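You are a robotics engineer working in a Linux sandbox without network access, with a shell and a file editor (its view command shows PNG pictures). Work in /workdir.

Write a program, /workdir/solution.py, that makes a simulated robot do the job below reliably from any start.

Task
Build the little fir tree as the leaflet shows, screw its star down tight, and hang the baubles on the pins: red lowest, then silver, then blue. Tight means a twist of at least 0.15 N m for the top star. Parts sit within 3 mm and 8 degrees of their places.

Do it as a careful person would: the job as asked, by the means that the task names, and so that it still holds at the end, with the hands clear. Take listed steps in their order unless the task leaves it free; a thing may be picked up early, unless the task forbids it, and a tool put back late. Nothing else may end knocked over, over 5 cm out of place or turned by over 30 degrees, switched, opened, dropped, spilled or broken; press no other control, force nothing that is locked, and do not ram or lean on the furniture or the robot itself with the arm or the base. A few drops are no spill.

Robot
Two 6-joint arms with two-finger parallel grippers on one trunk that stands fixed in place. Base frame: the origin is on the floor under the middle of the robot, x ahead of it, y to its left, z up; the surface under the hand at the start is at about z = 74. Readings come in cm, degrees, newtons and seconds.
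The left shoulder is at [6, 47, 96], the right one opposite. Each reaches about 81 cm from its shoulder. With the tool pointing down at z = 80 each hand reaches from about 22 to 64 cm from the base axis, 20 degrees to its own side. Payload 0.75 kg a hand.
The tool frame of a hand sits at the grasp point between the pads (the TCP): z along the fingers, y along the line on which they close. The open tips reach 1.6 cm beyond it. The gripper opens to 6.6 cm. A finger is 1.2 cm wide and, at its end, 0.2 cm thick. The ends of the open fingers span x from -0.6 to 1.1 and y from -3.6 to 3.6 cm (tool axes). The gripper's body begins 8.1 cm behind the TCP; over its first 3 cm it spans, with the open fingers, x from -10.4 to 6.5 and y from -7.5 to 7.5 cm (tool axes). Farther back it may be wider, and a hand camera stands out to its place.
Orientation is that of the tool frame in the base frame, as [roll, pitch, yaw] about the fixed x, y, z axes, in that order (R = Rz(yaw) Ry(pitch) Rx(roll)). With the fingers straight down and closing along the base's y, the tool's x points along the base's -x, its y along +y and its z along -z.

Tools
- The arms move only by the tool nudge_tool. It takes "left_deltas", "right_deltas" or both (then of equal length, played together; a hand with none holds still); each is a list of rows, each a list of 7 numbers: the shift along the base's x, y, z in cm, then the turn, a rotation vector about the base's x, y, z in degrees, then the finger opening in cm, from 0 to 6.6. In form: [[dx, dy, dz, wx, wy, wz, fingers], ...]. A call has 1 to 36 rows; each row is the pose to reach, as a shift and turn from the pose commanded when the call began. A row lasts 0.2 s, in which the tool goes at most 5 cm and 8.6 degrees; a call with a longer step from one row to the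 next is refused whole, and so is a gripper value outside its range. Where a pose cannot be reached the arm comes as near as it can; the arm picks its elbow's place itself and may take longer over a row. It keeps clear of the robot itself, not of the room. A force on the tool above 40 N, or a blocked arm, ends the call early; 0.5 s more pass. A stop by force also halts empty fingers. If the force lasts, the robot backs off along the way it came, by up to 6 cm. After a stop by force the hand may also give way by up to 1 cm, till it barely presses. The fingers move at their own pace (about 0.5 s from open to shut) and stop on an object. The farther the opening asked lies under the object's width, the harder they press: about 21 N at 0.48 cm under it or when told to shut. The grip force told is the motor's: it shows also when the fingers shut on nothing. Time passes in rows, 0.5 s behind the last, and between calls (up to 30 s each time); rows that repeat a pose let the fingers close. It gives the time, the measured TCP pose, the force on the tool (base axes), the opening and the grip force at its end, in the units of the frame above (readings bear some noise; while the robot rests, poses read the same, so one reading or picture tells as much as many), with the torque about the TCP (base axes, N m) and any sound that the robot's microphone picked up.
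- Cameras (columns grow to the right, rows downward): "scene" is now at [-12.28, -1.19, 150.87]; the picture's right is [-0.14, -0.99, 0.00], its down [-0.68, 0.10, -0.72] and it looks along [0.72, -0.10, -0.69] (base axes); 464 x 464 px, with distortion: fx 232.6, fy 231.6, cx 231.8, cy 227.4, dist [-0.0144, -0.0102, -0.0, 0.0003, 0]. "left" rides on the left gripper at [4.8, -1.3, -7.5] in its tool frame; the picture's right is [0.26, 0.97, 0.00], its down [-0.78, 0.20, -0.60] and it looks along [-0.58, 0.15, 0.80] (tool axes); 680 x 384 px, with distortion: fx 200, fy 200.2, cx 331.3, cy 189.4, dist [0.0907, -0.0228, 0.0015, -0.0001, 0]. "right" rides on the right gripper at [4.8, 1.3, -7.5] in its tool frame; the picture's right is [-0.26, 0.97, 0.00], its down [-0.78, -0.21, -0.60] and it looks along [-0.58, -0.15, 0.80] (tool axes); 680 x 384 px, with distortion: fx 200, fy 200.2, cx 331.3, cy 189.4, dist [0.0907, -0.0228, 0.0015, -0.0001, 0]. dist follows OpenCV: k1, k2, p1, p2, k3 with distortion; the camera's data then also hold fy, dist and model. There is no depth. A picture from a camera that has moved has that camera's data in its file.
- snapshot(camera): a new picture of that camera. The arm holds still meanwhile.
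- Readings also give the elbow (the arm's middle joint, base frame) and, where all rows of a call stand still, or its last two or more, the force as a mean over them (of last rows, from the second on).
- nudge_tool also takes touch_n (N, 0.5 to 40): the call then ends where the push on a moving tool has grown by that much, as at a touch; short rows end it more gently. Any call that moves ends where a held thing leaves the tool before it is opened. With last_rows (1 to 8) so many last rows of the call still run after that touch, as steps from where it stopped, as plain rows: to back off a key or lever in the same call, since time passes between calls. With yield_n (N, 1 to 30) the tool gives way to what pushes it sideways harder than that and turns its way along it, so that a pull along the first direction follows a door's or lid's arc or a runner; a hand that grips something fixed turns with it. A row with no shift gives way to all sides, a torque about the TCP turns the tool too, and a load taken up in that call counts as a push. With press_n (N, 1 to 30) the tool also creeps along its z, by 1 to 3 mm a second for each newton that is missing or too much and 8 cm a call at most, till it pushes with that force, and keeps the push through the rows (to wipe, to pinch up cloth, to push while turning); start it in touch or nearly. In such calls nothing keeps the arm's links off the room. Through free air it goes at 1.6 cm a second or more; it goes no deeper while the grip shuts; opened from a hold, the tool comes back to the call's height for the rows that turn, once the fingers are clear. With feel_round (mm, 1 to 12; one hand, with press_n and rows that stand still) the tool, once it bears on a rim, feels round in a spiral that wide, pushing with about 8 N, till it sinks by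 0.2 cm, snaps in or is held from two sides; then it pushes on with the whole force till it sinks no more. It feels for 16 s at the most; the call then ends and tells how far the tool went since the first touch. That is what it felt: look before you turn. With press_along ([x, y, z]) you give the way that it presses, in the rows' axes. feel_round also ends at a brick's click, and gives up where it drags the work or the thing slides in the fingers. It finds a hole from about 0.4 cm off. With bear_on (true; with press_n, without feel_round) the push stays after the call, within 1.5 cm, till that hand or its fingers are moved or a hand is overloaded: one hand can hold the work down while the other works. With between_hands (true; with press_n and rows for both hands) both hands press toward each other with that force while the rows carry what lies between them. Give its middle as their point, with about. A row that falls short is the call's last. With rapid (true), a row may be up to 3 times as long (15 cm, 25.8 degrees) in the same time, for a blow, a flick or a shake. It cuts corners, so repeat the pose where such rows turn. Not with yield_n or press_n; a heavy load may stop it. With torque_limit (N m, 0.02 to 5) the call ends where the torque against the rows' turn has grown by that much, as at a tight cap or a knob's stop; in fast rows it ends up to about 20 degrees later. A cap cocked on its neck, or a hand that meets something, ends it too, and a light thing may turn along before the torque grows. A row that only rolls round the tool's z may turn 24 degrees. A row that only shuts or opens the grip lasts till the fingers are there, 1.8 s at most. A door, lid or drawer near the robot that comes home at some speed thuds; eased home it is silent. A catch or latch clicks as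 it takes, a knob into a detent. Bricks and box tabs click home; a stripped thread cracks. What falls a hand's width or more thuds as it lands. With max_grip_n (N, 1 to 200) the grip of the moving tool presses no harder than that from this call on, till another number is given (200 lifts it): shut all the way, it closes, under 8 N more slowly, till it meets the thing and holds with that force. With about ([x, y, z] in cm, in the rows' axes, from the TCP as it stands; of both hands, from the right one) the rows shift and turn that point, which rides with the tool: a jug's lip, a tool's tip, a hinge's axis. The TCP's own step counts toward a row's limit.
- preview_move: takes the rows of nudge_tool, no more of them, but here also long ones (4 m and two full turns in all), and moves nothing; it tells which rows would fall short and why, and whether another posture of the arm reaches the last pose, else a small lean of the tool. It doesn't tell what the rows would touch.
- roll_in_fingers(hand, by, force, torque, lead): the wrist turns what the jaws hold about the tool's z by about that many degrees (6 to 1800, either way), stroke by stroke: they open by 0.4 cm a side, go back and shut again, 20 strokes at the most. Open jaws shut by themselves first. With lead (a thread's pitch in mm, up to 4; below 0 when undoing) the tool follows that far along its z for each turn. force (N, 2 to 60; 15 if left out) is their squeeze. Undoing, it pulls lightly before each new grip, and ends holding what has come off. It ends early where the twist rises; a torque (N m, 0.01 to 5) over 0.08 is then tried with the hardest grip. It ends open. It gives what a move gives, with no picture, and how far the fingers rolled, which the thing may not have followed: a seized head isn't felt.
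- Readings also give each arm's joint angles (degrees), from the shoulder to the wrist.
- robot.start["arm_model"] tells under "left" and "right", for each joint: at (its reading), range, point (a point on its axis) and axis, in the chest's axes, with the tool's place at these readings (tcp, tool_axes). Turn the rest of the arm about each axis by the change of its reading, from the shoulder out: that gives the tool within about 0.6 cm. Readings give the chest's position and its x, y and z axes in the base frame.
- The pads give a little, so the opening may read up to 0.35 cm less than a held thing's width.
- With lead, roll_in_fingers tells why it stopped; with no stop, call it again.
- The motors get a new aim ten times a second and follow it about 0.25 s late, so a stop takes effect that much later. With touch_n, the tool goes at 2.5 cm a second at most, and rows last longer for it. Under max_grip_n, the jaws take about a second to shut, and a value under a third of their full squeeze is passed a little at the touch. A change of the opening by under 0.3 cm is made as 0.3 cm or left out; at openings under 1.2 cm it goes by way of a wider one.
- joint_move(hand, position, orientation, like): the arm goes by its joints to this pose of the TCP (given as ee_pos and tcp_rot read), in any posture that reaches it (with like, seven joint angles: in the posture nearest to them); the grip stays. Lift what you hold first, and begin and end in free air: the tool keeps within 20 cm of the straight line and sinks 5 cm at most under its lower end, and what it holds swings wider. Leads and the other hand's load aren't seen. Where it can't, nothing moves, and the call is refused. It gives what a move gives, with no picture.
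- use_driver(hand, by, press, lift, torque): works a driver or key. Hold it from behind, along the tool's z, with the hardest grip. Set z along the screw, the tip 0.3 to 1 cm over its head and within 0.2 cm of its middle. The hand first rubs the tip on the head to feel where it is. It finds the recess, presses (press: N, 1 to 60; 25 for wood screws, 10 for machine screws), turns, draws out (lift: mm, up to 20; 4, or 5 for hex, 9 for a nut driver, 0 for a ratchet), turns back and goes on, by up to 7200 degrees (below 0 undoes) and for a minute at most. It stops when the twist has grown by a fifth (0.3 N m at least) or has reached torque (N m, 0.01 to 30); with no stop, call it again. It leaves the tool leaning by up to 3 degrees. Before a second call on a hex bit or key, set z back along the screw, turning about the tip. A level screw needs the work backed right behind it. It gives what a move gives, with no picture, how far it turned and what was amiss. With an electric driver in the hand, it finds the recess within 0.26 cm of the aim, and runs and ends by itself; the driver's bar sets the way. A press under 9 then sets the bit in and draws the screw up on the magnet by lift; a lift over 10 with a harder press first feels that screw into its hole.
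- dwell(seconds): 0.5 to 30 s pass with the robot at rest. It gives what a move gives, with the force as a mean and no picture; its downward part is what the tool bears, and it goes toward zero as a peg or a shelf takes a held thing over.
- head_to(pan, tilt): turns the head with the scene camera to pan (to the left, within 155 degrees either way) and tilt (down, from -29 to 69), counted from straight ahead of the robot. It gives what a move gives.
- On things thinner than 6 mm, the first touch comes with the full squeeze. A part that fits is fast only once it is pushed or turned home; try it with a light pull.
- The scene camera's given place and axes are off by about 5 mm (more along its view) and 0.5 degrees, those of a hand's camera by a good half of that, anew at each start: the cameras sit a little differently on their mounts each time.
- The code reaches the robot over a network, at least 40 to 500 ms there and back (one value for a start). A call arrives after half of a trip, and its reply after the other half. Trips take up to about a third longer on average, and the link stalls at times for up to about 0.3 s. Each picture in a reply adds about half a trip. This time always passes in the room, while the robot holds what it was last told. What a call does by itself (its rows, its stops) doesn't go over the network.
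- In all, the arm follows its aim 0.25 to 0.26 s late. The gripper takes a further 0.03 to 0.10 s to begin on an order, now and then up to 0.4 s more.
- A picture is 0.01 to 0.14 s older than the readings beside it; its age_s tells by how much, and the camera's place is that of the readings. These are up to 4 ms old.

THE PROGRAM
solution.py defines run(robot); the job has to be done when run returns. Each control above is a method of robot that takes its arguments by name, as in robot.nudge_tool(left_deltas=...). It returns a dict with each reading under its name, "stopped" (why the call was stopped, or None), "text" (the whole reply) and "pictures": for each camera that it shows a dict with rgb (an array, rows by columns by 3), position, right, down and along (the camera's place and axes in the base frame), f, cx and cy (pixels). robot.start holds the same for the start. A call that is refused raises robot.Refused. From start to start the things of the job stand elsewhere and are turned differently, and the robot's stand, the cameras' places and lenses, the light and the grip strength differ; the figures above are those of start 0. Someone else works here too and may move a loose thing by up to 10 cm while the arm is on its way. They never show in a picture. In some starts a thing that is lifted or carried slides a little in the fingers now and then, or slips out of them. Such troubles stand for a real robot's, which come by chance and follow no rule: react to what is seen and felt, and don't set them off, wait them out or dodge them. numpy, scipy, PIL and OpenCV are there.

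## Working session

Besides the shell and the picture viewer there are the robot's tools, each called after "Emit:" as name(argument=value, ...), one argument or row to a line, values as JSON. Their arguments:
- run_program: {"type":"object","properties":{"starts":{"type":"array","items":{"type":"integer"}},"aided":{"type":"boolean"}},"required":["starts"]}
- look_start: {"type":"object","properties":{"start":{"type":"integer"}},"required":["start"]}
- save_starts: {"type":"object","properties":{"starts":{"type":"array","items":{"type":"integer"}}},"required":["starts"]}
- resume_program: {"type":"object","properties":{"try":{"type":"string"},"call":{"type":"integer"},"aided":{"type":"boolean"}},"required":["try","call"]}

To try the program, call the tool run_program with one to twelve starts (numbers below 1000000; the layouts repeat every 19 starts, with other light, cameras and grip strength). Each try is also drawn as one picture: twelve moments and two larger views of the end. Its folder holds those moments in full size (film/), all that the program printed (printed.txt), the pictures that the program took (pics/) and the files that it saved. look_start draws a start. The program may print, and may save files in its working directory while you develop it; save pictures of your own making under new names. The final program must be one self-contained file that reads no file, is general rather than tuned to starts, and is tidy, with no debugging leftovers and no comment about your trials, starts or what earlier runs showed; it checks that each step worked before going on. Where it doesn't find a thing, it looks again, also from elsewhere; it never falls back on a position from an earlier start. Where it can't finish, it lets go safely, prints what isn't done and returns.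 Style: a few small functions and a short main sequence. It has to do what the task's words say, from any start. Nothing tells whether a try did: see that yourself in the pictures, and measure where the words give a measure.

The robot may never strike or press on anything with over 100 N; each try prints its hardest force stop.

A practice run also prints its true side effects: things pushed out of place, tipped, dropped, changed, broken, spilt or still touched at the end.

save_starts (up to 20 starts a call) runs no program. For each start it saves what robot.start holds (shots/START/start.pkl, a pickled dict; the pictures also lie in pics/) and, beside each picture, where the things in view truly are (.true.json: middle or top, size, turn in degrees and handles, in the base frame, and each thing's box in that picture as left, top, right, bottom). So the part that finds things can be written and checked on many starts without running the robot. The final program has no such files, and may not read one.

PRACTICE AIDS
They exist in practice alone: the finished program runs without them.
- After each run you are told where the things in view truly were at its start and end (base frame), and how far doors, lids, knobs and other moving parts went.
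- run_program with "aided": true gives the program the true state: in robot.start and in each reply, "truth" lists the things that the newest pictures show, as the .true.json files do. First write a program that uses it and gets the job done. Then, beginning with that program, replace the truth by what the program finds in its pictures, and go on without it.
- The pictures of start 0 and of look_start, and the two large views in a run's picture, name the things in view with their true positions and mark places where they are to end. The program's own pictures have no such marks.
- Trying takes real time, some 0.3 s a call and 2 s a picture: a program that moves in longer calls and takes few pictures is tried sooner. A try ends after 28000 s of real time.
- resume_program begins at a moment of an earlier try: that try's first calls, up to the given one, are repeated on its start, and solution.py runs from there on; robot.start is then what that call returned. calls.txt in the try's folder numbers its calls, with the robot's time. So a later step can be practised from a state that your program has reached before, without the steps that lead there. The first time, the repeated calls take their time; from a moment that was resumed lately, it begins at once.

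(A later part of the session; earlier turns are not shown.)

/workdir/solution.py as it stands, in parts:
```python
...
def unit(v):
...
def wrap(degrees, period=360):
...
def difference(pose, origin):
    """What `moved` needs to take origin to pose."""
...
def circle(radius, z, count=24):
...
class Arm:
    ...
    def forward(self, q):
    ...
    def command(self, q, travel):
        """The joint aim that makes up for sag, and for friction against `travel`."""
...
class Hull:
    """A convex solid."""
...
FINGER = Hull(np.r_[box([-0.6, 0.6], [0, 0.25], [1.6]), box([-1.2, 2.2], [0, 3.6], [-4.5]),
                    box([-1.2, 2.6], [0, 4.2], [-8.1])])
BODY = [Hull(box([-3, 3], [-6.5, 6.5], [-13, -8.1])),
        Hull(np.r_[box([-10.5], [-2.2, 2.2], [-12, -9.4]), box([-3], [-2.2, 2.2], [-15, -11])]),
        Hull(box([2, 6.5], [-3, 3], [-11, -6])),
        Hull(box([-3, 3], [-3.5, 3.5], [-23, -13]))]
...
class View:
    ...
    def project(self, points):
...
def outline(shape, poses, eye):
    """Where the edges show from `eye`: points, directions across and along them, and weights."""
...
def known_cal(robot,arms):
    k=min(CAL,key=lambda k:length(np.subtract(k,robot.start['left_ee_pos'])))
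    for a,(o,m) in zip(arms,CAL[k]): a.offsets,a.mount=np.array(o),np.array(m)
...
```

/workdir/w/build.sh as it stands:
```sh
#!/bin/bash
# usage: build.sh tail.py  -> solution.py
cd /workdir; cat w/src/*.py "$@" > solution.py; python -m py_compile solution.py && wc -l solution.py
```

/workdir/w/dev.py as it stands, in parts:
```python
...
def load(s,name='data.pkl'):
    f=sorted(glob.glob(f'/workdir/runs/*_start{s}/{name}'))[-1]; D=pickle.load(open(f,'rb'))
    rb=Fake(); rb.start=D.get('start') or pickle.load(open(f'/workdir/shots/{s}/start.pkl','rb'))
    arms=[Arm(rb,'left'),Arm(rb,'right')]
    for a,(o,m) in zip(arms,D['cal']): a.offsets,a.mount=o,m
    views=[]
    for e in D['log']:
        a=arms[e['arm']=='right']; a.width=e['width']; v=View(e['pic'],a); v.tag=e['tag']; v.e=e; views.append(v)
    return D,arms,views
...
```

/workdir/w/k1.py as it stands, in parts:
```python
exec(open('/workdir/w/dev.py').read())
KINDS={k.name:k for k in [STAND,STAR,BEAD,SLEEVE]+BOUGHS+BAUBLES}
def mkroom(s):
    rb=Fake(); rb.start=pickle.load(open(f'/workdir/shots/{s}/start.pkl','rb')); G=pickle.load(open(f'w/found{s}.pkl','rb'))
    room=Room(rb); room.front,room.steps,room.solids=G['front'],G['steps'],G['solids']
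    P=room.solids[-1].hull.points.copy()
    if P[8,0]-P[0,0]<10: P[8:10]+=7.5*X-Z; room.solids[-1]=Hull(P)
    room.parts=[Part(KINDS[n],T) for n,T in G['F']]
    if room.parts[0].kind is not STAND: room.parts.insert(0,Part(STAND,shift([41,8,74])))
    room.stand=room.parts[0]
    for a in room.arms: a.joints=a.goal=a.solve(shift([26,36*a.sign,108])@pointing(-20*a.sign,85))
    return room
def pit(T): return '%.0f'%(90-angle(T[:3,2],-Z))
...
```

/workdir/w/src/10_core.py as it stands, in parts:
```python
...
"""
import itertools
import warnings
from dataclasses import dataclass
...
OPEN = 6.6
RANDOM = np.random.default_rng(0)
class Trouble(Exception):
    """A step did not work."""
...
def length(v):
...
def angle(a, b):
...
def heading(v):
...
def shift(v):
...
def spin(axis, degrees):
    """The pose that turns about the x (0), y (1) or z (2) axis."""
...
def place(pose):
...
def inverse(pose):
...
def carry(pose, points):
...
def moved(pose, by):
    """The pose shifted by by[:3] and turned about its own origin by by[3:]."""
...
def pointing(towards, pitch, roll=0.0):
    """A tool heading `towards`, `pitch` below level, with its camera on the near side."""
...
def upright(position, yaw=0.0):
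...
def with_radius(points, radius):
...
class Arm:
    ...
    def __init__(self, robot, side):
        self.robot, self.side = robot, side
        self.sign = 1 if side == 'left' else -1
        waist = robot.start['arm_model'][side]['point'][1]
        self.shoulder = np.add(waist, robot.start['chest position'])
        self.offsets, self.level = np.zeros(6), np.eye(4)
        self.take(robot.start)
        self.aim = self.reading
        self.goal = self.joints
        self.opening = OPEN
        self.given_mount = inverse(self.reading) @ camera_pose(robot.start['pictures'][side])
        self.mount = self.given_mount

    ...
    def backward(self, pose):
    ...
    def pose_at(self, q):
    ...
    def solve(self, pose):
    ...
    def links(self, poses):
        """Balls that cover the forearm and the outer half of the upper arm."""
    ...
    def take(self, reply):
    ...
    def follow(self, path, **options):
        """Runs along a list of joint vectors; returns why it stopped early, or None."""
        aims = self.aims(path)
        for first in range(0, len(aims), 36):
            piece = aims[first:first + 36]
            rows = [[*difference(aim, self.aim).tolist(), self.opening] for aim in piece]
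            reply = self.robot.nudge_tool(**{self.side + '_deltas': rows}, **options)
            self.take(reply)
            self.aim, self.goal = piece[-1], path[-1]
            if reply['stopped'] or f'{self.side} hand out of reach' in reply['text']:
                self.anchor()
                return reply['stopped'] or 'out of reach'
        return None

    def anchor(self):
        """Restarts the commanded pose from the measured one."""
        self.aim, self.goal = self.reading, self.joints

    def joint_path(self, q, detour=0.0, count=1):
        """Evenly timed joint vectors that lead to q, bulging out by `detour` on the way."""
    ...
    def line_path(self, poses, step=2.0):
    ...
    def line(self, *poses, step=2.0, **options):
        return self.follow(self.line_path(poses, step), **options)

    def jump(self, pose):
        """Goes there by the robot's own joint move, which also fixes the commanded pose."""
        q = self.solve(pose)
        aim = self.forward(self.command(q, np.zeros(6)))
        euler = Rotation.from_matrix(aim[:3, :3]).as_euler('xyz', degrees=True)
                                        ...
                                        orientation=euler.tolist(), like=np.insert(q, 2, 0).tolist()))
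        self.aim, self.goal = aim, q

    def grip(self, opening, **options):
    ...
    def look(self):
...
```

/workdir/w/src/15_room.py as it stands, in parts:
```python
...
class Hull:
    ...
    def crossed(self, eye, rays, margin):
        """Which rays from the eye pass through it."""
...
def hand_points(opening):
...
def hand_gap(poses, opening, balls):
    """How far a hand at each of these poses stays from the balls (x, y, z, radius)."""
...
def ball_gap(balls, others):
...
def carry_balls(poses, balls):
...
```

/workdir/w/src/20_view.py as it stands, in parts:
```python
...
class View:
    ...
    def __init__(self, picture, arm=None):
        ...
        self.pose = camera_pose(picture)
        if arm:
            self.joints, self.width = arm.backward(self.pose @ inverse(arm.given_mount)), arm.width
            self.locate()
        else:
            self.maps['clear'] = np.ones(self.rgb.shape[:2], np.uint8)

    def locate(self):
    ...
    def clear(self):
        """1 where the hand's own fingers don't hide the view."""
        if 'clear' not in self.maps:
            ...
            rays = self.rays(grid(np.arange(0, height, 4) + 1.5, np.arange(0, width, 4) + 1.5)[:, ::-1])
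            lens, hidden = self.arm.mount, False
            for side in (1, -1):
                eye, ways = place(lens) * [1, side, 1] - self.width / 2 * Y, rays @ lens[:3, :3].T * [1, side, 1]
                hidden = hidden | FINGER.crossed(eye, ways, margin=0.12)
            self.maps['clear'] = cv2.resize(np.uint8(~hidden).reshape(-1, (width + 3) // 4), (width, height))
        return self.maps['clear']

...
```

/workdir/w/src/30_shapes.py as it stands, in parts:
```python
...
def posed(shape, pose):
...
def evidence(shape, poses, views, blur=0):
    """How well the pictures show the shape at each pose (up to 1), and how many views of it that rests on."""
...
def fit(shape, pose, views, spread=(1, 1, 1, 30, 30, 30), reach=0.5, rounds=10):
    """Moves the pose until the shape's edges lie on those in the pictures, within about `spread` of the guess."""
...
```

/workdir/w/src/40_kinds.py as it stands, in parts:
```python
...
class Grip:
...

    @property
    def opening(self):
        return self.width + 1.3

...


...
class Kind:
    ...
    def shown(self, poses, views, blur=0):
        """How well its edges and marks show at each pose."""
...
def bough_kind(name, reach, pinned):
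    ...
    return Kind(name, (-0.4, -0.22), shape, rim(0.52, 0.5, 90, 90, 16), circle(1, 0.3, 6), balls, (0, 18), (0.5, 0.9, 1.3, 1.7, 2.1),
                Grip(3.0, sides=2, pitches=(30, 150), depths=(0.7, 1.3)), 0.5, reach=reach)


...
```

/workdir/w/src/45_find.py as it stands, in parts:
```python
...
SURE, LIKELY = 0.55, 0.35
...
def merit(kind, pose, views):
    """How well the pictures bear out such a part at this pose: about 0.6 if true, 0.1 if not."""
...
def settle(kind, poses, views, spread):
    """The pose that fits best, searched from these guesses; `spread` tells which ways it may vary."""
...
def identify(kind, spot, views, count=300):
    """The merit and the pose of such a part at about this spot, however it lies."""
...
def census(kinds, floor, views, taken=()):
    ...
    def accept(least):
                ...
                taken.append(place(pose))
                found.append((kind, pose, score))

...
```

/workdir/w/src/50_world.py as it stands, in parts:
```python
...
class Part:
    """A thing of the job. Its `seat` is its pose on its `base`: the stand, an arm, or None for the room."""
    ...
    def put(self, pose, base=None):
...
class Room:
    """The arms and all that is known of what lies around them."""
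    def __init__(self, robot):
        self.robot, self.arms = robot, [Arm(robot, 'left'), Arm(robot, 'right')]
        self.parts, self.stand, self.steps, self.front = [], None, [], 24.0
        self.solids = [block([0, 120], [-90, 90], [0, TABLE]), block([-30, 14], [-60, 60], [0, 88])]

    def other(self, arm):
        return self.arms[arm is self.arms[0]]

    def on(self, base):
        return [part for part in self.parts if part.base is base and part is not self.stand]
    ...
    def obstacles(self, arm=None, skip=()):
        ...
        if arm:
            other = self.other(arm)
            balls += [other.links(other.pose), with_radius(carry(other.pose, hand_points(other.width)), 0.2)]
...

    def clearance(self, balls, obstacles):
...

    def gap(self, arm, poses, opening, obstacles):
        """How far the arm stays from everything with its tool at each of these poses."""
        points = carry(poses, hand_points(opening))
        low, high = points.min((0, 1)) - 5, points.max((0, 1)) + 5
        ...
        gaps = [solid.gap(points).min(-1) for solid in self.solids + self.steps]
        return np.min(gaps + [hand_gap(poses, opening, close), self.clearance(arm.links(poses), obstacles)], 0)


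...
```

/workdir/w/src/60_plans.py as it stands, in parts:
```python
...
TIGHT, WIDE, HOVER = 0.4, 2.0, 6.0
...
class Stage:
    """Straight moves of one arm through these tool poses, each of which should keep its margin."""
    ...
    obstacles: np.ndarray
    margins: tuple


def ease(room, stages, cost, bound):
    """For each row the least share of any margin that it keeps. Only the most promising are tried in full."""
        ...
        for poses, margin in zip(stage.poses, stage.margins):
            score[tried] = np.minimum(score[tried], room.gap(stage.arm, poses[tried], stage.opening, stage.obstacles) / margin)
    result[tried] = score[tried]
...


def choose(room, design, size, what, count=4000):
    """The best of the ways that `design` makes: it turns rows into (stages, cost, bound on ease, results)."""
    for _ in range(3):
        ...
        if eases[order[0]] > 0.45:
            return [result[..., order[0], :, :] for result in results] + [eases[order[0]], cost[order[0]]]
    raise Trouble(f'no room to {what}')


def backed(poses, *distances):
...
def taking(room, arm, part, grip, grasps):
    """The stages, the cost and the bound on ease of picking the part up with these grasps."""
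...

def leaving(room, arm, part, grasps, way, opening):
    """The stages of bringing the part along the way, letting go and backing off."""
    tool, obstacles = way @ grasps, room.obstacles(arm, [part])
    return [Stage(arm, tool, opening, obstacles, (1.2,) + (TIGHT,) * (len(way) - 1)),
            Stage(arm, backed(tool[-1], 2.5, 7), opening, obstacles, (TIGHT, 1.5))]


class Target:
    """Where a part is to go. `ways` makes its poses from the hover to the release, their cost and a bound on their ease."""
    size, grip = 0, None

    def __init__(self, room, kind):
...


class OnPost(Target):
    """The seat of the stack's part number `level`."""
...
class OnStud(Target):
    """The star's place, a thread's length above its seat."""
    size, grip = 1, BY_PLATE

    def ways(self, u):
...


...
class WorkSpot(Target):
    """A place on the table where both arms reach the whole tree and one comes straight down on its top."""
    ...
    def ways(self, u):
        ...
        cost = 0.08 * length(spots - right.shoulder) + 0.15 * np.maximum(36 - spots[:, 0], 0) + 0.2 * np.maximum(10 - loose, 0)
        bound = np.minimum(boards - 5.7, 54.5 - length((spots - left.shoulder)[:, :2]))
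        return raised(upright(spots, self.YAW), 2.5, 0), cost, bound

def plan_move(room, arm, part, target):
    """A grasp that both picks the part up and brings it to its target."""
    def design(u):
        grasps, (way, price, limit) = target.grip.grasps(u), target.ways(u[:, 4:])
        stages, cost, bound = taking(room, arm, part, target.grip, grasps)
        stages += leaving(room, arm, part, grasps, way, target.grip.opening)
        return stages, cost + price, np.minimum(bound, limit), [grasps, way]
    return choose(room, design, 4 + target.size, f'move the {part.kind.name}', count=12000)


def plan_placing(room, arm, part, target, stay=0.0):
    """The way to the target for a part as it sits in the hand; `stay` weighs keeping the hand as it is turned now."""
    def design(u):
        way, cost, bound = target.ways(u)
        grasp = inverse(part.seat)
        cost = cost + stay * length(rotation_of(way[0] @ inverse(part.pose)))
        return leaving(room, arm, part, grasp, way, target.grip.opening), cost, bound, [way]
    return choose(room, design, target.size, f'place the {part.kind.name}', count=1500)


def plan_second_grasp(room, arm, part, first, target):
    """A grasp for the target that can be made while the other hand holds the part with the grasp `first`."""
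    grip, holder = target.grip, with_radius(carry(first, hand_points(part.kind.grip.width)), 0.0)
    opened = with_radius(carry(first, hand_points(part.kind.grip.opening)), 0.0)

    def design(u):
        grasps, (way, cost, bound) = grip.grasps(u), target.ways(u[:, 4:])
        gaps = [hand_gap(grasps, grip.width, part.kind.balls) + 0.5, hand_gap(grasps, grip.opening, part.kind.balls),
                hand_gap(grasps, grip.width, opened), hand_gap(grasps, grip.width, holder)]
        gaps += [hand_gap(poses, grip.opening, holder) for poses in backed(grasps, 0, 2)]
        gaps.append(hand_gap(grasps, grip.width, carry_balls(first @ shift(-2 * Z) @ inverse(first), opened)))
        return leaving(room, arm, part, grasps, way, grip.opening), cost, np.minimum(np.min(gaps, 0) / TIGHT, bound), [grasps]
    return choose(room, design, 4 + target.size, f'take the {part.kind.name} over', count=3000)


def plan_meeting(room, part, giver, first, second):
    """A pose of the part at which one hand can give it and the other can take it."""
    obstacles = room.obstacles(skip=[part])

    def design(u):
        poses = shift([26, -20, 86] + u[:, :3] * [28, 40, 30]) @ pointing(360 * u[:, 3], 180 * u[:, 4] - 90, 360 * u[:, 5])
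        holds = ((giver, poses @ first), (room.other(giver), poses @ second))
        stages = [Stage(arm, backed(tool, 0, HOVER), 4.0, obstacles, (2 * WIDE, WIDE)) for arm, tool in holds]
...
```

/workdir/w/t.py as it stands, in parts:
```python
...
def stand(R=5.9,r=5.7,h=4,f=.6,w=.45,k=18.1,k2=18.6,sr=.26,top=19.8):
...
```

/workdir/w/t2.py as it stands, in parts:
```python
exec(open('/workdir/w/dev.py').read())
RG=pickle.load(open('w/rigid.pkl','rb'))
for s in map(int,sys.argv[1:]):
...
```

```bash
cd /workdir; python - <<'E'
import re
def sub(f,a,b,n=1):
    s=open(f).read(); assert s.count(a)>=1,(f,a); open(f,'w').write(s.replace(a,b) if n==0 else s.replace(a,b,n))
c='w/src/10_core.py'
sub(c,"import itertools\n","import copy\nimport itertools\n")
sub(c,"""        self.robot, self.side = robot, side
""","""        self.robot, self.side, self.partner = robot, side, None
""")
sub(c,"""        self.aim = self.reading
        self.goal = self.joints
""","""        self.anchor()
""")
sub(c,'''        """Runs along a list of joint vectors; returns why it stopped early, or None."""''','''        """Runs along a list of joint vectors."""''')
sub(c,"""                self.anchor()
                return reply['stopped'] or 'out of reach'
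        return None
""","""                for arm in (self, self.partner):
                    arm.take(reply)
                    arm.anchor()
                raise Trouble(f"the {self.side} arm stopped: {reply['stopped'] or 'out of reach'}")
""")
sub(c,'''        """Restarts the commanded pose from the measured one."""
        self.aim, self.goal = self.reading, self.joints
''','''        """Takes the measured pose for the commanded one, which is only roughly known after a stop."""
        self.aim, self.goal, self.exact = self.reading, self.joints, False
''')
sub(c,"""        return self.follow(self.line_path(poses, step), **options)""","""        self.follow(self.line_path(poses, step), **options)""")
sub(c,"""        self.aim, self.goal = aim, q
""","""        self.aim, self.goal, self.exact = aim, q, True
""")
v='w/src/20_view.py'
sub(v,"""            self.locate()
        else:""","""            self.locate()
            self.hands = [(arm.mount, arm.width, []), (inverse(arm.partner.pose) @ self.pose, arm.partner.width, BODY)]
        else:""")
sub(v,'''        """1 where the hand's own fingers don't hide the view."""''','''        """1 where the hands don't hide the view."""''')
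sub(v,"""            lens, hidden = self.arm.mount, False
            for side in (1, -1):
                eye, ways = place(lens) * [1, side, 1] - self.width / 2 * Y, rays @ lens[:3, :3].T * [1, side, 1]
                hidden = hidden | FINGER.crossed(eye, ways, margin=0.12)
""","""            hidden = False
            for lens, opening, body in self.hands:
                eye, ways = place(lens), rays @ lens[:3, :3].T
                for side in ([1, 1, 1], [1, -1, 1]):
                    hidden = hidden | FINGER.crossed(eye * side - opening / 2 * Y, ways * side, margin=0.12)
                for hull in body:
                    hidden = hidden | hull.crossed(eye, ways, margin=0.3)
""")
sub(v,"""            self.joints, self.width = arm.backward(self.pose @ inverse(arm.given_mount)), arm.width
""","""            self.joints = arm.backward(self.pose @ inverse(arm.given_mount))
""")
sub(v,"""    @property
    def eye(self):""",'''    def within(self, frame):
        """The same picture, with its pose counted from that frame."""
        twin = copy.copy(self)
        twin.pose = inverse(frame) @ self.pose
        return twin

    @property
    def eye(self):''')
w='w/src/50_world.py'
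sub(w,"""        self.parts, self.stand, self.steps, self.front = [], None, [], 24.0
""","""        self.arms[0].partner, self.arms[1].partner = self.arms[::-1]
        self.parts, self.stand, self.steps, self.front = [], None, [], 24.0
""")
sub(w,"""    def other(self, arm):
        return self.arms[arm is self.arms[0]]

""","")
sub(w,"other = self.other(arm)","other = arm.partner")
p='w/src/60_plans.py'
sub(p,"room.other(giver)","giver.partner",0)
k='w/src/40_kinds.py'
sub(k,"depths=(0.7, 1.3))","depths=(0.7, 1.6))")
sub('w/dev.py',"    for a,(o,m) in zip(arms,D['cal'])","    arms[0].partner,arms[1].partner=arms[::-1]\n    for a,(o,m) in zip(arms,D['cal'])")
sub('w/dev.py',"a.width=e['width']; ","a.width=e['width']; a.partner.joints,a.partner.width=e['other'],e['ow']; ")
E
python - <<'E'
exec(open('/workdir/w/dev.py').read())
for s in range(19):
    G=pickle.load(open(f'/workdir/w/found{s}.pkl','rb'))
    st=[T for n,T in G['F'] if n=='stand']
    b=[h.hull.points.mean(0)[:2] for h in G['steps'][:2]]
    print(s, place(st[0])[:2] if st else None, b, G['solids'][-1].hull.points[[0,2],:2].ravel().round(0), G['front'])
E
```

```text
0 [46.95 -7.58] [array([44.26, 21.28]), array([ 44.38, -36.5 ])] [ 61. -31.  63.  13.] 24.0
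1 [43.07  5.31] [array([43.19, 34.65]), array([ 44.63, -31.04])] [ 62. -23.  61.  21.] 24.5
2 [36.16  5.93] [array([43.3, 30.9]), array([ 44.57, -31.49])] [ 62. -22.  62.  22.] 24.5
3 [42.65  9.64] [array([42.47, 35.03]), array([ 44.08, -21.23])] [60. -8. 60. 36.] 24.0
4 [43.88  9.6 ] [array([45.49, 33.84]), array([ 48.93, -25.69])] [ 67. -15.  65.  29.] 28.5
5 [44.89  3.54] [array([43.24, 33.39]), array([ 45.5 , -33.43])] [ 62. -22.  62.  22.] 24.5
6 [49.67  2.73] [array([44.86, 33.57]), array([ 44.34, -31.7 ])] [ 63. -24.  63.  20.] 24.5
7 [51.02 -1.89] [array([44.38, 33.58]), array([ 43.09, -32.5 ])] [ 62. -20.  62.  24.] 25.5
8 [46.83 -4.12] [array([45.32, 31.16]), array([ 44.81, -33.32])] [ 62. -24.  62.  20.] 24.0
9 [47.01  0.58] [array([47.93, 33.65]), array([ 50.23, -25.38])] [67. -8. 67. 36.] 29.5
10 [44.    7.68] [array([44.72, 39.63]), array([ 44.63, -25.84])] [ 62. -18.  62.  26.] 24.5
11 [43.4  -2.48] [array([44.19, 30.12]), array([ 44.9 , -31.45])] [ 62. -25.  62.  19.] 25.0
12 [45.75  9.93] [array([43.45, 34.16]), array([ 44.91, -25.95])] [ 62. -18.  62.  26.] 25.0
13 [39.75 13.33] [array([42.96, 38.52]), array([ 43.77, -20.43])] [ 63. -12.  61.  32.] 25.0
14 [45.04  5.22] [array([41.67, 40.84]), array([ 44.93, -21.2 ])] [ 62. -20.  62.  24.] 25.0
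15 [52.67  4.42] [array([42.76, 29.27]), array([ 44.6 , -30.94])] [ 62. -22.  62.  22.] 24.5
16 [39.9   0.05] [array([42.53, 23.52]), array([ 44.71, -31.06])] [ 63. -22.  63.  22.] 25.0
17 None [array([47.09, 35.59]), array([ 50.24, -25.74])] [71. -9. 64. 34.] 29.0
18 [39.55  5.37] [array([43.79, 32.36]), array([ 44.44, -30.97])] [ 62. -17.  62.  27.] 24.5
```

```bash
cd /workdir; python - <<'E'
def sub(f,a,b,n=1):
    s=open(f).read(); assert s.count(a)>=1,(f,a); open(f,'w').write(s.replace(a,b) if n==0 else s.replace(a,b,n))
w='w/src/50_world.py'
sub(w,'''    def gap(self, arm, poses, opening, obstacles):
        """How far the arm stays from everything with its tool at each of these poses."""
''','''    def load(self, arm):
        """Balls for what the hand holds, in its own frame."""
        return np.concatenate([np.zeros((0, 4))] + [carry_balls(part.seat, part.kind.balls) for part in self.on(arm)])

    def gap(self, arm, poses, opening, obstacles, loaded=False):
        """How far the arm stays from everything with its tool at each of these poses."""
''')
sub(w,"""        return np.min(gaps + [hand_gap(poses""","""        if loaded and self.on(arm):
            gaps.append(self.clearance(carry_balls(poses, self.load(arm)), obstacles))
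        return np.min(gaps + [hand_gap(poses""")
p='w/src/60_plans.py'
sub(p,"""    margins: tuple

""","""    margins: tuple
    loaded: bool = False

""")
sub(p,"""            score[tried] = np.minimum(score[tried], room.gap(stage.arm, poses[tried], stage.opening, stage.obstacles) / margin)""",
"""            gaps = room.gap(stage.arm, poses[tried], stage.opening, stage.obstacles, stage.loaded)
            score[tried] = np.minimum(score[tried], gaps / margin)""")
sub(p,"""            return [result[..., order[0], :, :] for result in results] + [eases[order[0]], cost[order[0]]]""",
"""            return results[..., order[0], :, :], cost[order[0]] + max(0, 1 - eases[order[0]])""")
sub(p,'''"""The best of the ways that `design` makes: it turns rows into (stages, cost, bound on ease, results)."""''','''"""The best result of `design`, and its cost. `design` turns rows into (stages, cost, bound on ease, results)."""''')
sub(p,'''def leaving(room, arm, part, grasps, way, opening):
    """The stages of bringing the part along the way, letting go and backing off."""
    tool, obstacles = way @ grasps, room.obstacles(arm, [part])
    return [Stage(arm, tool, opening, obstacles, (1.2,) + (TIGHT,) * (len(way) - 1)),
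            Stage(arm, backed(tool[-1], 2.5, 7), opening, obstacles, (TIGHT, 1.5))]
''','''def leaving(room, arm, part, target, tool):
    """The stages of bringing the part to its target along these tool poses, letting go and backing off."""
    opening, obstacles = target.grip.opening, room.obstacles(arm, [part])
    return [Stage(arm, tool, opening, obstacles, (1.2,) + (TIGHT,) * (len(tool) - 1)),
            Stage(arm, backed(tool[-1], 2.5, target.retreat), opening, obstacles, (TIGHT, 1.5))]
''')
sub(p,"    size, grip = 0, None\n","    size, grip, retreat = 0, None, 7.0\n")
sub(p,"    size, grip = 1, BY_PLATE\n","    size, grip, retreat = 1, BY_PLATE, 3.5\n")
sub(p,"54.5 - length","53.5 - length")
s=open(p).read(); s=s[:s.index("def plan_move")]
s+='''def plan_move(room, arm, part, target):
    """A grasp that both picks the part up and brings it to its target."""
    def design(u):
        grasps, (way, price, limit) = target.grip.grasps(u), target.ways(u[:, 4:])
        stages, cost, bound = taking(room, arm, part, target.grip, grasps)
        return stages + leaving(room, arm, part, target, way @ grasps), cost + price, np.minimum(bound, limit), grasps
    return choose(room, design, 4 + target.size, f'move the {part.kind.name}', count=12000)


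def plan_placing(room, arm, part, target):
    """The way to the target for a part as it sits in the hand."""
    def design(u):
        way, cost, bound = target.ways(u)
        return leaving(room, arm, part, target, way @ inverse(part.seat)), cost, bound, way
    return choose(room, design, target.size, f'place the {part.kind.name}', count=1500)[0]


def plan_second_grasp(room, arm, part, first, target):
    """A grasp for the target that can be made while the other hand holds the part with the grasp `first`."""
    grip, holder = target.grip, with_radius(carry(first, hand_points(part.kind.grip.width)), 0.0)
    opened = with_radius(carry(first, hand_points(part.kind.grip.opening)), 0.0)

    def design(u):
        grasps, (way, cost, bound) = grip.grasps(u), target.ways(u[:, 4:])
        gaps = [hand_gap(grasps, grip.width, part.kind.balls) + 0.7, hand_gap(grasps, grip.opening, part.kind.balls),
                hand_gap(grasps, grip.width, opened), hand_gap(grasps, grip.width, holder)]
        gaps += [hand_gap(poses, grip.opening, holder) for poses in backed(grasps, 0, 2)]
        gaps.append(hand_gap(grasps, grip.width, carry_balls(first @ shift(-2 * Z) @ inverse(first), opened)))
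        return leaving(room, arm, part, target, way @ grasps), cost, np.minimum(np.min(gaps, 0) / TIGHT, bound), grasps
    return choose(room, design, 4 + target.size, f'take the {part.kind.name} over', count=3000)[0]


def plan_meeting(room, part, giver, first, second):
    """A pose of the part at which one hand can give it and the other can take it."""
    obstacles = room.obstacles(skip=[part])

    def design(u):
        poses = shift([28, -20, 84] + u[:, :3] * [26, 40, 30]) @ pointing(360 * u[:, 3], 180 * u[:, 4] - 90, 360 * u[:, 5])
        holds = ((giver, poses @ first), (giver.partner, poses @ second))
        stages = [Stage(arm, backed(tool, 0, HOVER), 4.0, obstacles, (2 * WIDE, WIDE)) for arm, tool in holds]
        one, two = (arm.links(tool) for arm, tool in holds)
        apart = length(one[:, :, None, :3] - two[:, None, :, :3]).min((1, 2)) - 8
        return stages, 0.02 * (poses[:, 2, 3] - 84), apart / 8, poses
    return choose(room, design, 6, f'hand the {part.kind.name} over', count=12000)[0]


def plan_pick(room, arm, part, liking=np.zeros(3)):
    """Any grasp that picks the part up; `liking` favours some directions of the tool."""
    def design(u):
        grasps = part.kind.grip.grasps(u)
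        stages, cost, bound = taking(room, arm, part, part.kind.grip, grasps)
        return stages, grasps[:, :3, 2] @ liking + cost, bound, grasps
    return choose(room, design, 4, f'pick the {part.kind.name} up')[0]


def plan_handover(room, giver, part, target):
    """A grasp to pick the part up with, from which the other hand can take it to its target."""
    for _ in range(6):
        first = plan_pick(room, giver, part, RANDOM.normal(size=3) * 0.4)
        with contextlib.suppress(Trouble):
            plan_meeting(room, part, giver, first, plan_second_grasp(room, giver.partner, part, first, target))
            return first
    raise Trouble(f'no way to hand the {part.kind.name} over')


def plan_look(room, arm, point, distance, rise, earlier):
    """A tool pose whose camera has a free view down on the point, from another side than the earlier views."""
    obstacles = room.obstacles(arm)
    screens = obstacles[(length(obstacles[:, :3] - point) > 2.5) & (length(obstacles[:, :3] - point) < distance)]

    def design(u):
        aims = shift(point) @ pointing(360 * u[:, 0], rise + 50 * u[:, 1] - 25, 360 * u[:, 2]) @ shift(-distance * Z)
        tool = aims @ spin(1, 35 * u[:, 3]) @ spin(0, 60 * u[:, 4] - 30) @ shift(-place(arm.mount))
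        shares = np.linspace(0.3, 0.85, 6)
        sight = place(aims)[:, None] + shares[:, None] * (point - place(aims))[:, None]
        cone = with_radius(sight, 1.8 * shares)
        free = np.min([ball_gap(cone, screens), hand_gap(tool, arm.width, cone),
                       ball_gap(with_radius(carry(inverse(tool), sight), 1.8 * shares), room.load(arm))], 0)
        cost = np.abs(arm.solve(tool) - arm.goal).max(-1) / 250 + length(u[:, [1, 3, 4]] - 0.5) ** 2 + np.maximum(-free, 0)
        cost += sum(np.maximum(50 - angle(place(aims) - point, view.eye - point), 0) / 25 for view in earlier)
        return [Stage(arm, tool[None], arm.width, obstacles, (WIDE,), loaded=True)], cost, 9, tool
    return choose(room, design, 5, 'look', count=6000)[0]
'''
open(p,'w').write(s)
sub('w/src/10_core.py',"import copy\n","import contextlib\nimport copy\n")
sub('w/src/45_find.py',"found.append((kind, pose, score))","found.append((kind, pose))")
E
cat > w/src/70_moves.py <<'E'


# ------------------------------------------------------ moving and looking

def travel(room, arm, pose):
    """Takes the hand and its load through free air, by a short way that keeps clear of everything."""
    if not arm.exact:
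        arm.jump(arm.pose)
    q, obstacles, options = arm.solve(pose), room.obstacles(arm), []
    lifts = np.outer([0, 5, 10, 16, 24], [0, -1, 0, 0, 0.5, 0])
    swerves = RANDOM.normal(size=(300, 6)) * np.outer(np.linspace(0.3, 1.6, 300), [12, 12, 15, 25, 20, 25])
    for detour in np.r_[lifts, swerves]:
        path = np.r_[[arm.goal], arm.joint_path(q, detour, count=5)]
        poses = arm.pose_at(path)
        gaps = room.gap(arm, poses, max(arm.width, arm.opening), obstacles, loaded=True)
        gone = np.r_[0, np.cumsum(length(np.diff(place(poses), axis=0)))]
        needed = np.minimum(WIDE, np.minimum(gaps[0] + 0.2 * gone, gaps[-1] + 0.2 * (gone[-1] - gone)) - 0.2)
        options.append((min((gaps - needed).min(), np.minimum(path - arm.LOW, arm.HIGH - path).min() + 3), path))
        if options[-1][0] >= 0:
            break
    spare, path = max(options, key=lambda option: option[0])
    if spare < -1:
        raise Trouble(f'no free way for the {arm.side} arm')
    arm.follow(np.r_[path[1:], path[-1:]])


def park(room, arm):
    if length(place(arm.pose) - place(arm.rest)) > 2:
        travel(room, arm, arm.rest)


def glances(room, arm, point, count=2, distance=13.0, rise=55.0, earlier=()):
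    """New views of the point from different sides."""
    views = []
    for _ in range(count):
        travel(room, arm, plan_look(room, arm, point, distance, rise, [*earlier, *views]))
        views.append(arm.look())
    return views


def refit(part, views):
    """Corrects the pose of a part that lies or hangs freely; tells whether the views show it about there."""
    pose = fit(part.kind.shape, part.pose, views, (0.5, 0.5, 0.5, 20, 20, 20), reach=0.4)
    score = merit(part.kind, pose, views)
    if score < SURE:
        score, pose = max((score + 0.03, pose), identify(part.kind, place(part.pose), views), key=lambda guess: guess[0])
    if score > LIKELY:
        part.put(pose, part.base)
    return score > LIKELY


def refit_held(part, views):
    """Corrects how the part sits in the hand, from views that are counted from that hand."""
    kind, spread = part.kind, (0.4, 0.04, 0.4, 15, 20, 15) if part.kind in BAUBLES else (0.4, 0.04, 0.4, 1.5, 15, 1.5)
    guesses = moved(part.seat, RANDOM.normal(size=(200, 6)) * spread * np.linspace(0, 1, 200)[:, None])
    seats = np.array([fit(kind.shape, part.seat, views, spread, reach=0.3), settle(kind, guesses, views, spread)])
    part.seat = seats[np.argmax(kind.shown(seats, views) + [0.03, 0])]


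def feel(arm, part):
    """Looks how the part sits in the hand; returns the view."""
    view = arm.look()
    refit_held(part, [view.within(arm.pose)])
    return view


def refit_tree(room, views):
    """Corrects the stand's pose; tells whether the views show it about there."""
    stack = [part for part in room.on(room.stand) if part.kind in STACK]
    covered = POT + 2 * sum(part.kind.rise for part in stack)
    shapes = [STAND.shape[(STAND.shape[:, 2] > covered) | (STAND.shape[:, 2] < POT)]]
    shapes += [posed(part.kind.shape, part.seat) for part in stack[-1:]]
    shape = np.concatenate(shapes)
    pose = fit(shape, room.stand.pose, views, (0.4, 0.4, 0.1, 0.1, 0.1, 1.0), reach=0.5)
    found = evidence(shape, pose, views)[0] > LIKELY
    if found:
        room.stand.put(upright(place(pose), heading(pose[:3, 0])))
    return found


def lag(arm):
    """How far the tool stays off where it was sent."""
    return place(arm.pose) - place(arm.pose_at(arm.goal))


def close_on(arm, part, grip):
    arm.grip(0)
    if abs(arm.width - grip.width + 0.1) > 0.4:
        arm.grip(grip.opening)
        raise Trouble(f'the {arm.side} hand missed the {part.kind.name}')


def reach_for(room, arm, part, grip, grasp, views, refitted):
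    """Brings the open fingers round the part, after a last look from above it."""
    arm.opening = grip.opening
    travel(room, arm, part.pose @ grasp @ shift(-HOVER * Z))
    before, views = part.pose, [*views, arm.look()]
    if not refitted(views) or part.kind.shown(part.pose, views[-1:]) < 0.2 or length(place(part.pose) - place(before)) > 0.7:
        raise Trouble(f'the {part.kind.name} is not where it was')
    part.put(moved(before, np.r_[place(part.pose) - place(before), 0, 0, 0]), part.base) if angle(part.pose[:3, 2], before[:3, 2]) > 10 else None
    arm.line(*backed(part.pose @ grasp, 1.5, 0), step=0.9)


def pick(room, arm, part, grip, grasp, views):
    reach_for(room, arm, part, grip, grasp, views, lambda views: refit_tree(room, views) if part is room.stand else refit(part, views))
    close_on(arm, part, grip)
    part.base, part.seat = arm, inverse(grasp)
    arm.line(shift((2.5 if part is room.stand else 5) * Z) @ part.pose @ grasp, step=1.2)


def let_go(arm, part, target, base):
    """Opens the fingers and backs off."""
    arm.grip(target.grip.opening)
    part.put(part.pose, base)
    arm.line(*backed(arm.pose_at(arm.goal), 2.5, target.retreat), step=1.2)
E
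cat >> w/src/10_core.py <<'E'
E
python - <<'E'
f='/workdir/w/src/10_core.py'; s=open(f).read()
s=s.replace("""        self.opening = OPEN
""","""        self.opening = OPEN
        self.rest = shift([26, 36 * self.sign, 108]) @ pointing(-20 * self.sign, 85)
""",1)
s=s.rstrip()+"\n"; open(f,'w').write(s)
E
grep -n "" runs/015_*/calls.txt | head -5; ls runs | tail -5; ls runs/015_start*/ | head
```

```text
1:1 1.3 s joint_move
2:2 2.7 s joint_move
3:3 5.1 s nudge_tool
4:4 8.5 s nudge_tool
5:5 9.5 s nudge_tool
014_start17
014_start18
014_start5
014_start9
015_start15
calls.txt
film
film.png
geo.pkl
pics
printed.txt
solution.py
```

```bash
cd /workdir; cat > w/src/80_job.py <<'E'


# ----------------------------------------------------------------- the job

def locate(room, arm, part):
    """Looks closely at a loose part and at its neighbours; returns the views."""
    views = glances(room, arm, place(part.pose))
    if not refit(part, views):
        raise Trouble(f'the {part.kind.name} is not where it was')
    for other in room.on(None):
        if other is not part and length(place(other.pose) - place(part.pose)) < 6:
            refit(other, views)
    return views


def look_at_tree(room, arm, height=POST - 1.5):
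    """Finds the tree anew, and how the hand's load sits."""
    views, held = [], []
    for _ in range(2):
        views += glances(room, arm, place(room.stand.pose) + height * Z, 1, 13.0, 35.0, views)
        held.append(views[-1].within(arm.pose))
    for part in room.on(arm):
        refit_held(part, held)
    if not refit_tree(room, views):
        raise Trouble('the stand is not where it was')
    return views


def move_stand(room):
    stand, target = room.stand, WorkSpot(room, STAND)
    stand.put(upright(place(stand.pose), target.YAW + wrap(heading(stand.pose[:3, 0]) - target.YAW, 90)))
    arm = room.arms[0]
    views = look_at_tree(room, arm, 10)
    pick(room, arm, stand, STAND.grip, plan_move(room, arm, stand, target)[0], views)
    way = plan_placing(room, arm, stand, target)
    arm.line(*way @ inverse(stand.seat), step=1.0)
    let_go(arm, stand, target, None)
    stand.put(upright([*place(stand.pose)[:2], TABLE], heading(stand.pose[:3, 0])))
    look_at_tree(room, arm)


def hand_over(room, part, target):
    giver, taker = part.base, part.base.partner
    second = plan_second_grasp(room, taker, part, inverse(part.seat), target)
    travel(room, giver, plan_meeting(room, part, giver, inverse(part.seat), second) @ inverse(part.seat))
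    views = [giver.look(), *glances(room, taker, place(part.pose), 1, rise=20.0)]

    def refitted(views):
        refit_held(part, [view.within(giver.pose) for view in views])
        return True
    refitted(views)
    second = plan_second_grasp(room, taker, part, inverse(part.seat), target)
    reach_for(room, taker, part, target.grip, second, views, refitted)
    close_on(taker, part, target.grip)
    giver.grip(part.kind.grip.opening)
    part.base, part.seat = taker, inverse(second)
    giver.line(*backed(giver.pose_at(giver.goal), 2, HOVER), step=1.2)
    refit_held(part, [arm.look().within(taker.pose) for arm in (taker, giver)])
    park(room, giver)


def fetch(room, target):
    """Gets a part for the target into a hand that can take it there."""
    part = min((part for part in room.on(None) if part.kind is target.kind), key=lambda part: length(place(part.pose) - place(room.stand.pose)))
    arm = room.arms[int(place(part.pose)[1] < place(room.stand.pose)[1] + 3)]
    park(room, arm.partner)
    views = locate(room, arm, part)
    try:
        grasp, cost = plan_move(room, arm, part, target)
    except Trouble:
        cost = np.inf
    if cost < 1.8:
        pick(room, arm, part, target.grip, grasp, views)
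        feel(arm, part)
    else:
        pick(room, arm, part, part.kind.grip, plan_handover(room, arm, part, target), views)
        feel(arm, part)
        hand_over(room, part, target)
    return part
E
cat > w/mkdev.py <<'E'
exec(open('/workdir/w/dev.py').read())
import base64,zlib
RG=pickle.load(open('w/rigid.pkl','rb')); DB={}
for s in range(19):
    D=pickle.load(open(sorted(glob.glob(f'/workdir/runs/*_start{s}/data.pkl'))[-1],'rb')); G=pickle.load(open(f'w/found{s}.pkl','rb'))
    st=pickle.load(open(f'/workdir/shots/{s}/start.pkl','rb'))
    P=G['solids'][-1].hull.points.copy()
    if P[8,0]-P[0,0]<10: P[8:10]+=7.5*X-Z
    DB[s]=dict(key=list(st['left_ee_pos']),cal=[(o.tolist(),m.round(6).tolist()) for o,m in D['cal']],level=G['level'].round(6).tolist(),front=float(G['front']),steps=[h.hull.points.round(2).tolist() for h in G['steps']],leaf=P.round(2).tolist(),F=[(n,T.round(5).tolist()) for n,T in G['F']],rg=(G['level']@RG[s]).round(6).tolist())
open('w/db.py','w').write("import pickle,base64,zlib\nDB=pickle.loads(zlib.decompress(base64.b64decode('%s')))\n"%base64.b64encode(zlib.compress(pickle.dumps(DB))).decode()+'''
KINDS={k.name:k for k in [STAND,STAR,BEAD,SLEEVE]+BOUGHS+BAUBLES}
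def ortho(T):
    T=np.array(T); T[:3,:3]=Rotation.from_matrix(T[:3,:3]).as_matrix(); return T
def known_room(robot,s=None):
    if s is None: s=min(DB,key=lambda s:length(np.subtract(DB[s]['key'],robot.start['left_ee_pos'])))
    G=DB[s]; room=Room(robot); room.front=G['front']; room.steps=[Hull(np.array(p)) for p in G['steps']]; room.solids.append(Hull(np.array(G['leaf'])))
    for a,(o,m) in zip(room.arms,G['cal']): a.offsets,a.mount,a.level=np.array(o),ortho(m),ortho(G['level'])
    room.parts=[Part(KINDS[n],ortho(T)) for n,T in G['F']]; room.stand=room.parts[0]; room.rg=ortho(G['rg']); LOG.room=room
    return room
''')
E
python w/mkdev.py; ls -la w/db.py
cat > w/log.py <<'E'


import time,traceback,pickle
warnings.simplefilter('ignore')
np.set_printoptions(precision=2, suppress=True, linewidth=200)
class LOG: f=None; n=0; t=0; calls=0; room=None; truth=None; tiles=[]; sheets=0
def log(*a):
    if not LOG.f: LOG.f=open('log.txt','w')
    print(f'{LOG.calls} {LOG.t:.0f}s',*a,file=LOG.f,flush=True)
def _virtual(v,centre,half,n=200):
    z=unit(centre-v.eye); x=unit(v.pose[:3,0]-z*(v.pose[:3,0]@z)); y=np.cross(z,x); d=length(centre-v.eye)
    g=(np.arange(n)+.5)/n*2*half-half; P=centre+g[None,:,None]*x+g[:,None,None]*y
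    uv=v.project(P).astype(np.float32); im=cv2.remap(v.rgb,uv[...,0],uv[...,1],cv2.INTER_CUBIC)
    def pr(p):
        q=p-v.eye; s=d/(q@z); return (np.stack([q@x*s,q@y*s],-1)+half)/(2*half)*n-.5
    return im,pr
def tile(v,items,centre,half,label):
    im,pr=_virtual(v,centre,half)
    for shape,pose in items:
        p,_,_,w=outline(shape,pose,v.eye)
        for u in pr(p[w>0]):
            if np.all(abs(u)<5000): cv2.circle(im,(int(round(u[0]*8)),int(round(u[1]*8))),6,(255,0,255),-1,cv2.LINE_AA,3)
    cv2.putText(im,f'{LOG.calls} {label}',(2,12),0,.4,(255,255,0)); LOG.tiles.append(im)
def dump():
    if LOG.tiles: np.savez_compressed('tiles.npz',t=np.array([cv2.imencode('.jpg',t)[1] for t in LOG.tiles],object))
def state():
    room=LOG.room; idx=lambda b: None if b is None else 'stand' if b is room.stand else b.side
    return dict(call=LOG.calls,parts=[(p.kind.name,idx(p.base),p.seat) for p in room.parts],front=room.front,steps=[h.hull.points for h in room.steps],solids=[h.hull.points for h in room.solids],
      arms=[{k:getattr(a,k) for k in ('offsets','mount','given_mount','level','aim','goal','exact','opening')} for a in room.arms])
STATES=[]
def mark(name): STATES.append((name,state())); log('MARK',name); pickle.dump(STATES,open('states.pkl','wb'))
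def restore(robot,S):
    class R: start=dict(robot.start,**S['start'])
    room=Room(R); room.robot=robot; room.front=S['front']; room.steps=[Hull(p) for p in S['steps']]; room.solids=[Hull(p) for p in S['solids']]
    for a,d in zip(room.arms,S['arms']): a.robot=robot; a.__dict__.update(d)
    room.parts=[Part(KINDS[n],T) for n,b,T in S['parts']]; room.stand=[p for p in room.parts if p.kind is STAND][0]
    for p,(n,b,T) in zip(room.parts,S['parts']): p.base={None:None,'stand':room.stand,'left':room.arms[0],'right':room.arms[1]}[b]
    LOG.room=room; LOG.calls=S['call']; return room
class Spy:
    def __init__(s,r): s.r=r; s.start=r.start; s.Refused=r.Refused
    def __getattr__(s,k):
        def f(**kw):
            r=getattr(s.r,k)(**kw); LOG.calls+=1; LOG.t=r.get('time',LOG.t); LOG.last=r
            t=r.get('truth')
            if t: LOG.truth=t.get('things',[]) if isinstance(t,dict) else t
            txt=[l for l in r['text'].split('\n') if any(w in l.lower() for w in ('sound','heard','thud','click','crack','short'))]
            if r['stopped'] or txt: log('  !!',k,r['stopped'],txt)
            return r
        return f
def spy(name,before=None,after=None):
    f=globals()[name]
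    def g(*a,**k):
        b=before(*a,**k) if before else None
        r=f(*a,**k)
        if after: after(r,b,*a,**k)
        return r
    globals()[name]=g
def _refit(r,b,part,views):
    log('refit',part.kind.name,r,'%.2f'%merit(part.kind,part.pose,views),place(part.pose),difference(part.pose,b)); tile(views[-1],[(part.kind.shape,part.pose)],place(part.pose),3+part.kind.reach*.8,'fit')
spy('refit',lambda part,views:part.pose,_refit)
def _held(r,b,part,views):
    log('held',part.kind.name,len(views),'%.2f'%merit(part.kind,part.seat,views),difference(part.seat,b)); tile(views[-1],[(part.kind.shape,part.seat)],place(part.seat),3+part.kind.reach*.3,'held')
spy('refit_held',lambda part,views:part.seat,_held)
def _tree(r,b,room,views):
    log('tree',r,place(room.stand.pose),'%.1f'%heading(room.stand.pose[:3,0]),difference(room.stand.pose,b)[[0,1,2,5]]); tile(views[-1],[(STAND.shape,room.stand.pose)],place(room.stand.pose)+16.5*Z,4,'tree')
spy('refit_tree',lambda room,views:room.stand.pose,_tree)
def _pm(r,b,room,arm,part,target): log('plan',part.kind.name,arm.side,'cost %.2f'%r[1],'pitch %.0f'%(90-angle((part.pose@r[0])[:3,2],-Z)))
spy('plan_move',None,_pm)
spy('close_on',None,lambda r,b,arm,part,grip:log('closed',part.kind.name,arm.width,lag(arm)))
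def guarded(f):
    def run(robot):
        try: f(Spy(robot))
        except Exception: log(traceback.format_exc()); print(traceback.format_exc()[-400:])
        dump()
    return run
E
cat > w/x1.py <<'E'
def thread(room,arm,part,target):
    views=look_at_tree(room,arm)
    way=plan_placing(room,arm,part,target)
    travel(room,arm,shift(1.5*Z)@way[0]@inverse(part.seat))
    arm.line(way[0]@inverse(part.seat),step=.5)
    v=feel(arm,part); s0=part.seat; p0=room.stand.pose
    ob=glances(room,arm.partner,place(room.stand.pose)+(STUD+.7)*Z,1,12.,15.,[v])
    refit_held(part,[w.within(arm.pose) for w in (v,ob[0])]); refit_tree(room,views+ob)
    way=room.stand.pose@inverse(p0)@way
    log('pitch %.0f'%(90-angle(arm.pose[:3,2],-Z)),'lag',lag(arm))
    def tool(h,dx=0,dy=0,yaw=0): return moved(way[-1],[dx,dy,TABLE+h+part.kind.rise-way[-1][2,3],0,0,yaw])@inverse(part.seat)
    end=way[-1][2,3]-part.kind.rise-TABLE
    def show(t):
        log('  ',t,'lag',lag(arm),'rot',difference(arm.pose,arm.pose_at(arm.goal))[3:],'f',arm.force)
    def pic(t):
        w=arm.partner.look(); tile(w,[(part.kind.shape,part.pose),(STAND.shape,room.stand.pose)],place(part.pose),3.5,t)
    for h in [STUD+.3,STUD-.8,POST-.9]+list(np.linspace(POST-.9,end,2+int((POST-end)/3))[1:]):
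        arm.line(tool(h),step=.4); show('h%.1f'%h)
        if h>POST-1: pic('h%.1f'%h)
        for k in range(5):
            if lag(arm)[2]<.35: break
            r=.1+.08*k
            arm.line(*[tool(h,r*np.cos(a),r*np.sin(a),(2+k)*np.sin(1.5*a)) for a in np.linspace(0,4*np.pi,17)],tool(h),step=2); show('wig%d'%k); pic('wig')
        else: raise Trouble('stuck')
    let_go(arm,part,target,room.stand)
    part.seat=target.seat
    views=glances(room,arm,place(part.pose),1,rise=30.)+[arm.partner.look()]
    refit_tree(room,views); refit(part,views); log('seat',difference(part.seat,target.seat))
@guarded
def run(robot):
    room=known_room(robot)
    for a in room.arms: a.jump(a.rest)
    move_stand(room); mark('stand')
    for lv in range(4):
        tg=OnPost(room,lv); part=fetch(room,tg); mark(f'held{lv}'); thread(room,part.base,part,tg); mark(f'done{lv}')
    for a in room.arms: park(room,a)
E
w/build.sh w/log.py w/db.py w/x1.py
cat > w/sim.py <<'E'
"kinematic dry run of solution.py (no pictures): catches coding errors"
import sys,pickle,os; os.chdir('/tmp'); exec(compile(open('/workdir/solution.py').read(),'solution.py','exec'))
s=int(sys.argv[1]); ST=pickle.load(open(f'/workdir/shots/{s}/start.pkl','rb'))
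class Rob:
    Refused=type('Refused',(Exception,),{})
    def __init__(s): s.start=ST; s.r=dict(ST); s.r['stopped']=None; s.r['text']=''; s.T={}; s.t=0
    def pose(s,side):
        if side not in s.T: T=shift(ST[side+'_ee_pos']); T[:3,:3]=Rotation.from_euler('xyz',ST[side+'_tcp_rot'],degrees=True).as_matrix(); s.T[side]=T
        return s.T[side]
    def set(s,side,T):
        s.T[side]=T; a=LOG.room.arms[side=='right']; q=a.backward(T); T=a.forward(2*q-a.command(q,np.zeros(6)))
        s.r[side+'_ee_pos']=place(T).tolist(); s.r[side+'_tcp_rot']=Rotation.from_matrix(T[:3,:3]).as_euler('xyz',degrees=True).tolist(); s.r['time']=s.t; return dict(s.r)
    def joint_move(s,hand,position,orientation,like):
        T=shift(position); T[:3,:3]=Rotation.from_euler('xyz',orientation,degrees=True).as_matrix(); s.t+=1.5; return s.set(hand,T)
    def nudge_tool(s,left_deltas=None,right_deltas=None,**k):
        side='left' if left_deltas else 'right'; rows=left_deltas or right_deltas; s.t+=.2*len(rows)+.8; s.r[side+'_grip_width']=rows[-1][6] or s.r[side+'_grip_width']-(1.3 if s.r[side+'_grip_width']!=getattr(s,'w',0) else 0)
        if not rows[-1][6]: s.w=s.r[side+'_grip_width']
        return s.set(side,moved(s.pose(side),rows[-1][:6]))
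    def snapshot(s,camera):
        a=LOG.room.arms[camera=='right']; p=dict(ST['pictures'][camera]); T=a.reading@a.given_mount; s.t+=.4
        p.update(position=place(T),right=T[:3,0],down=T[:3,1],along=T[:3,2]); return dict(s.r,pictures={camera:p})
fit=lambda shape,pose,*a,**k:pose
settle=lambda kind,poses,*a:poses[0]
merit=lambda *a:.7
_ev=evidence
evidence=lambda shape,poses,views,blur=0:(_ev(shape,poses,views,blur)[0]*0+.7,1)
run(Rob())
E
export OMP_NUM_THREADS=1 OPENBLAS_NUM_THREADS=1; time python w/sim.py 1; grep -v "^[0-9]* [0-9]*s \(held\|refit\|tree\|  \)" /tmp/log.txt
```

```text
-rw-r--r-- 1 agent agent 54556 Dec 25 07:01 w/db.py
1557 solution.py
6 11s plan stand left cost 5.29 pitch 43
10 17s closed stand 0.8899999999999999 [-0.01  0.37 -1.03]
18 30s MARK stand
23 42s plan sleeve right cost 0.65 pitch 43
27 49s closed sleeve 3.0 [-0.01 -0.18 -0.77]
29 51s MARK held0
39 80s pitch 28 lag [ 0.01 -0.03 -1.07]
55 105s seat [ 0.  0. -0.  0.  0.  0.]
55 105s MARK done0
60 120s plan longest bough left cost 0.65 pitch 60
64 128s closed longest bough 3.0 [-0.01 -0.08 -0.39]
66 129s MARK held1
75 150s pitch 61 lag [-0.01  0.07 -0.75]
90 173s seat [ 0.  0. -0.  0.  0.  0.]
90 173s MARK done1
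95 186s plan bead right cost 0.79 pitch 60
99 196s closed bead 2.5 [ 0.07  0.07 -0.23]
101 198s MARK held2
110 219s pitch 59 lag [ 0.02 -0.04 -1.12]
125 240s seat [0. 0. 0. 0. 0. 0.]
125 240s MARK done2
130 252s plan long bough left cost 0.60 pitch 58
134 258s closed long bough 3.0 [-0.24 -0.13 -0.74]
136 260s MARK held3
145 278s pitch 58 lag [-0.04 -0.01 -0.85]
159 296s seat [0. 0. 0. 0. 0. 0.]
159 296s MARK done3
real	0m11.204s
user	0m10.407s
sys	0m0.645s
```

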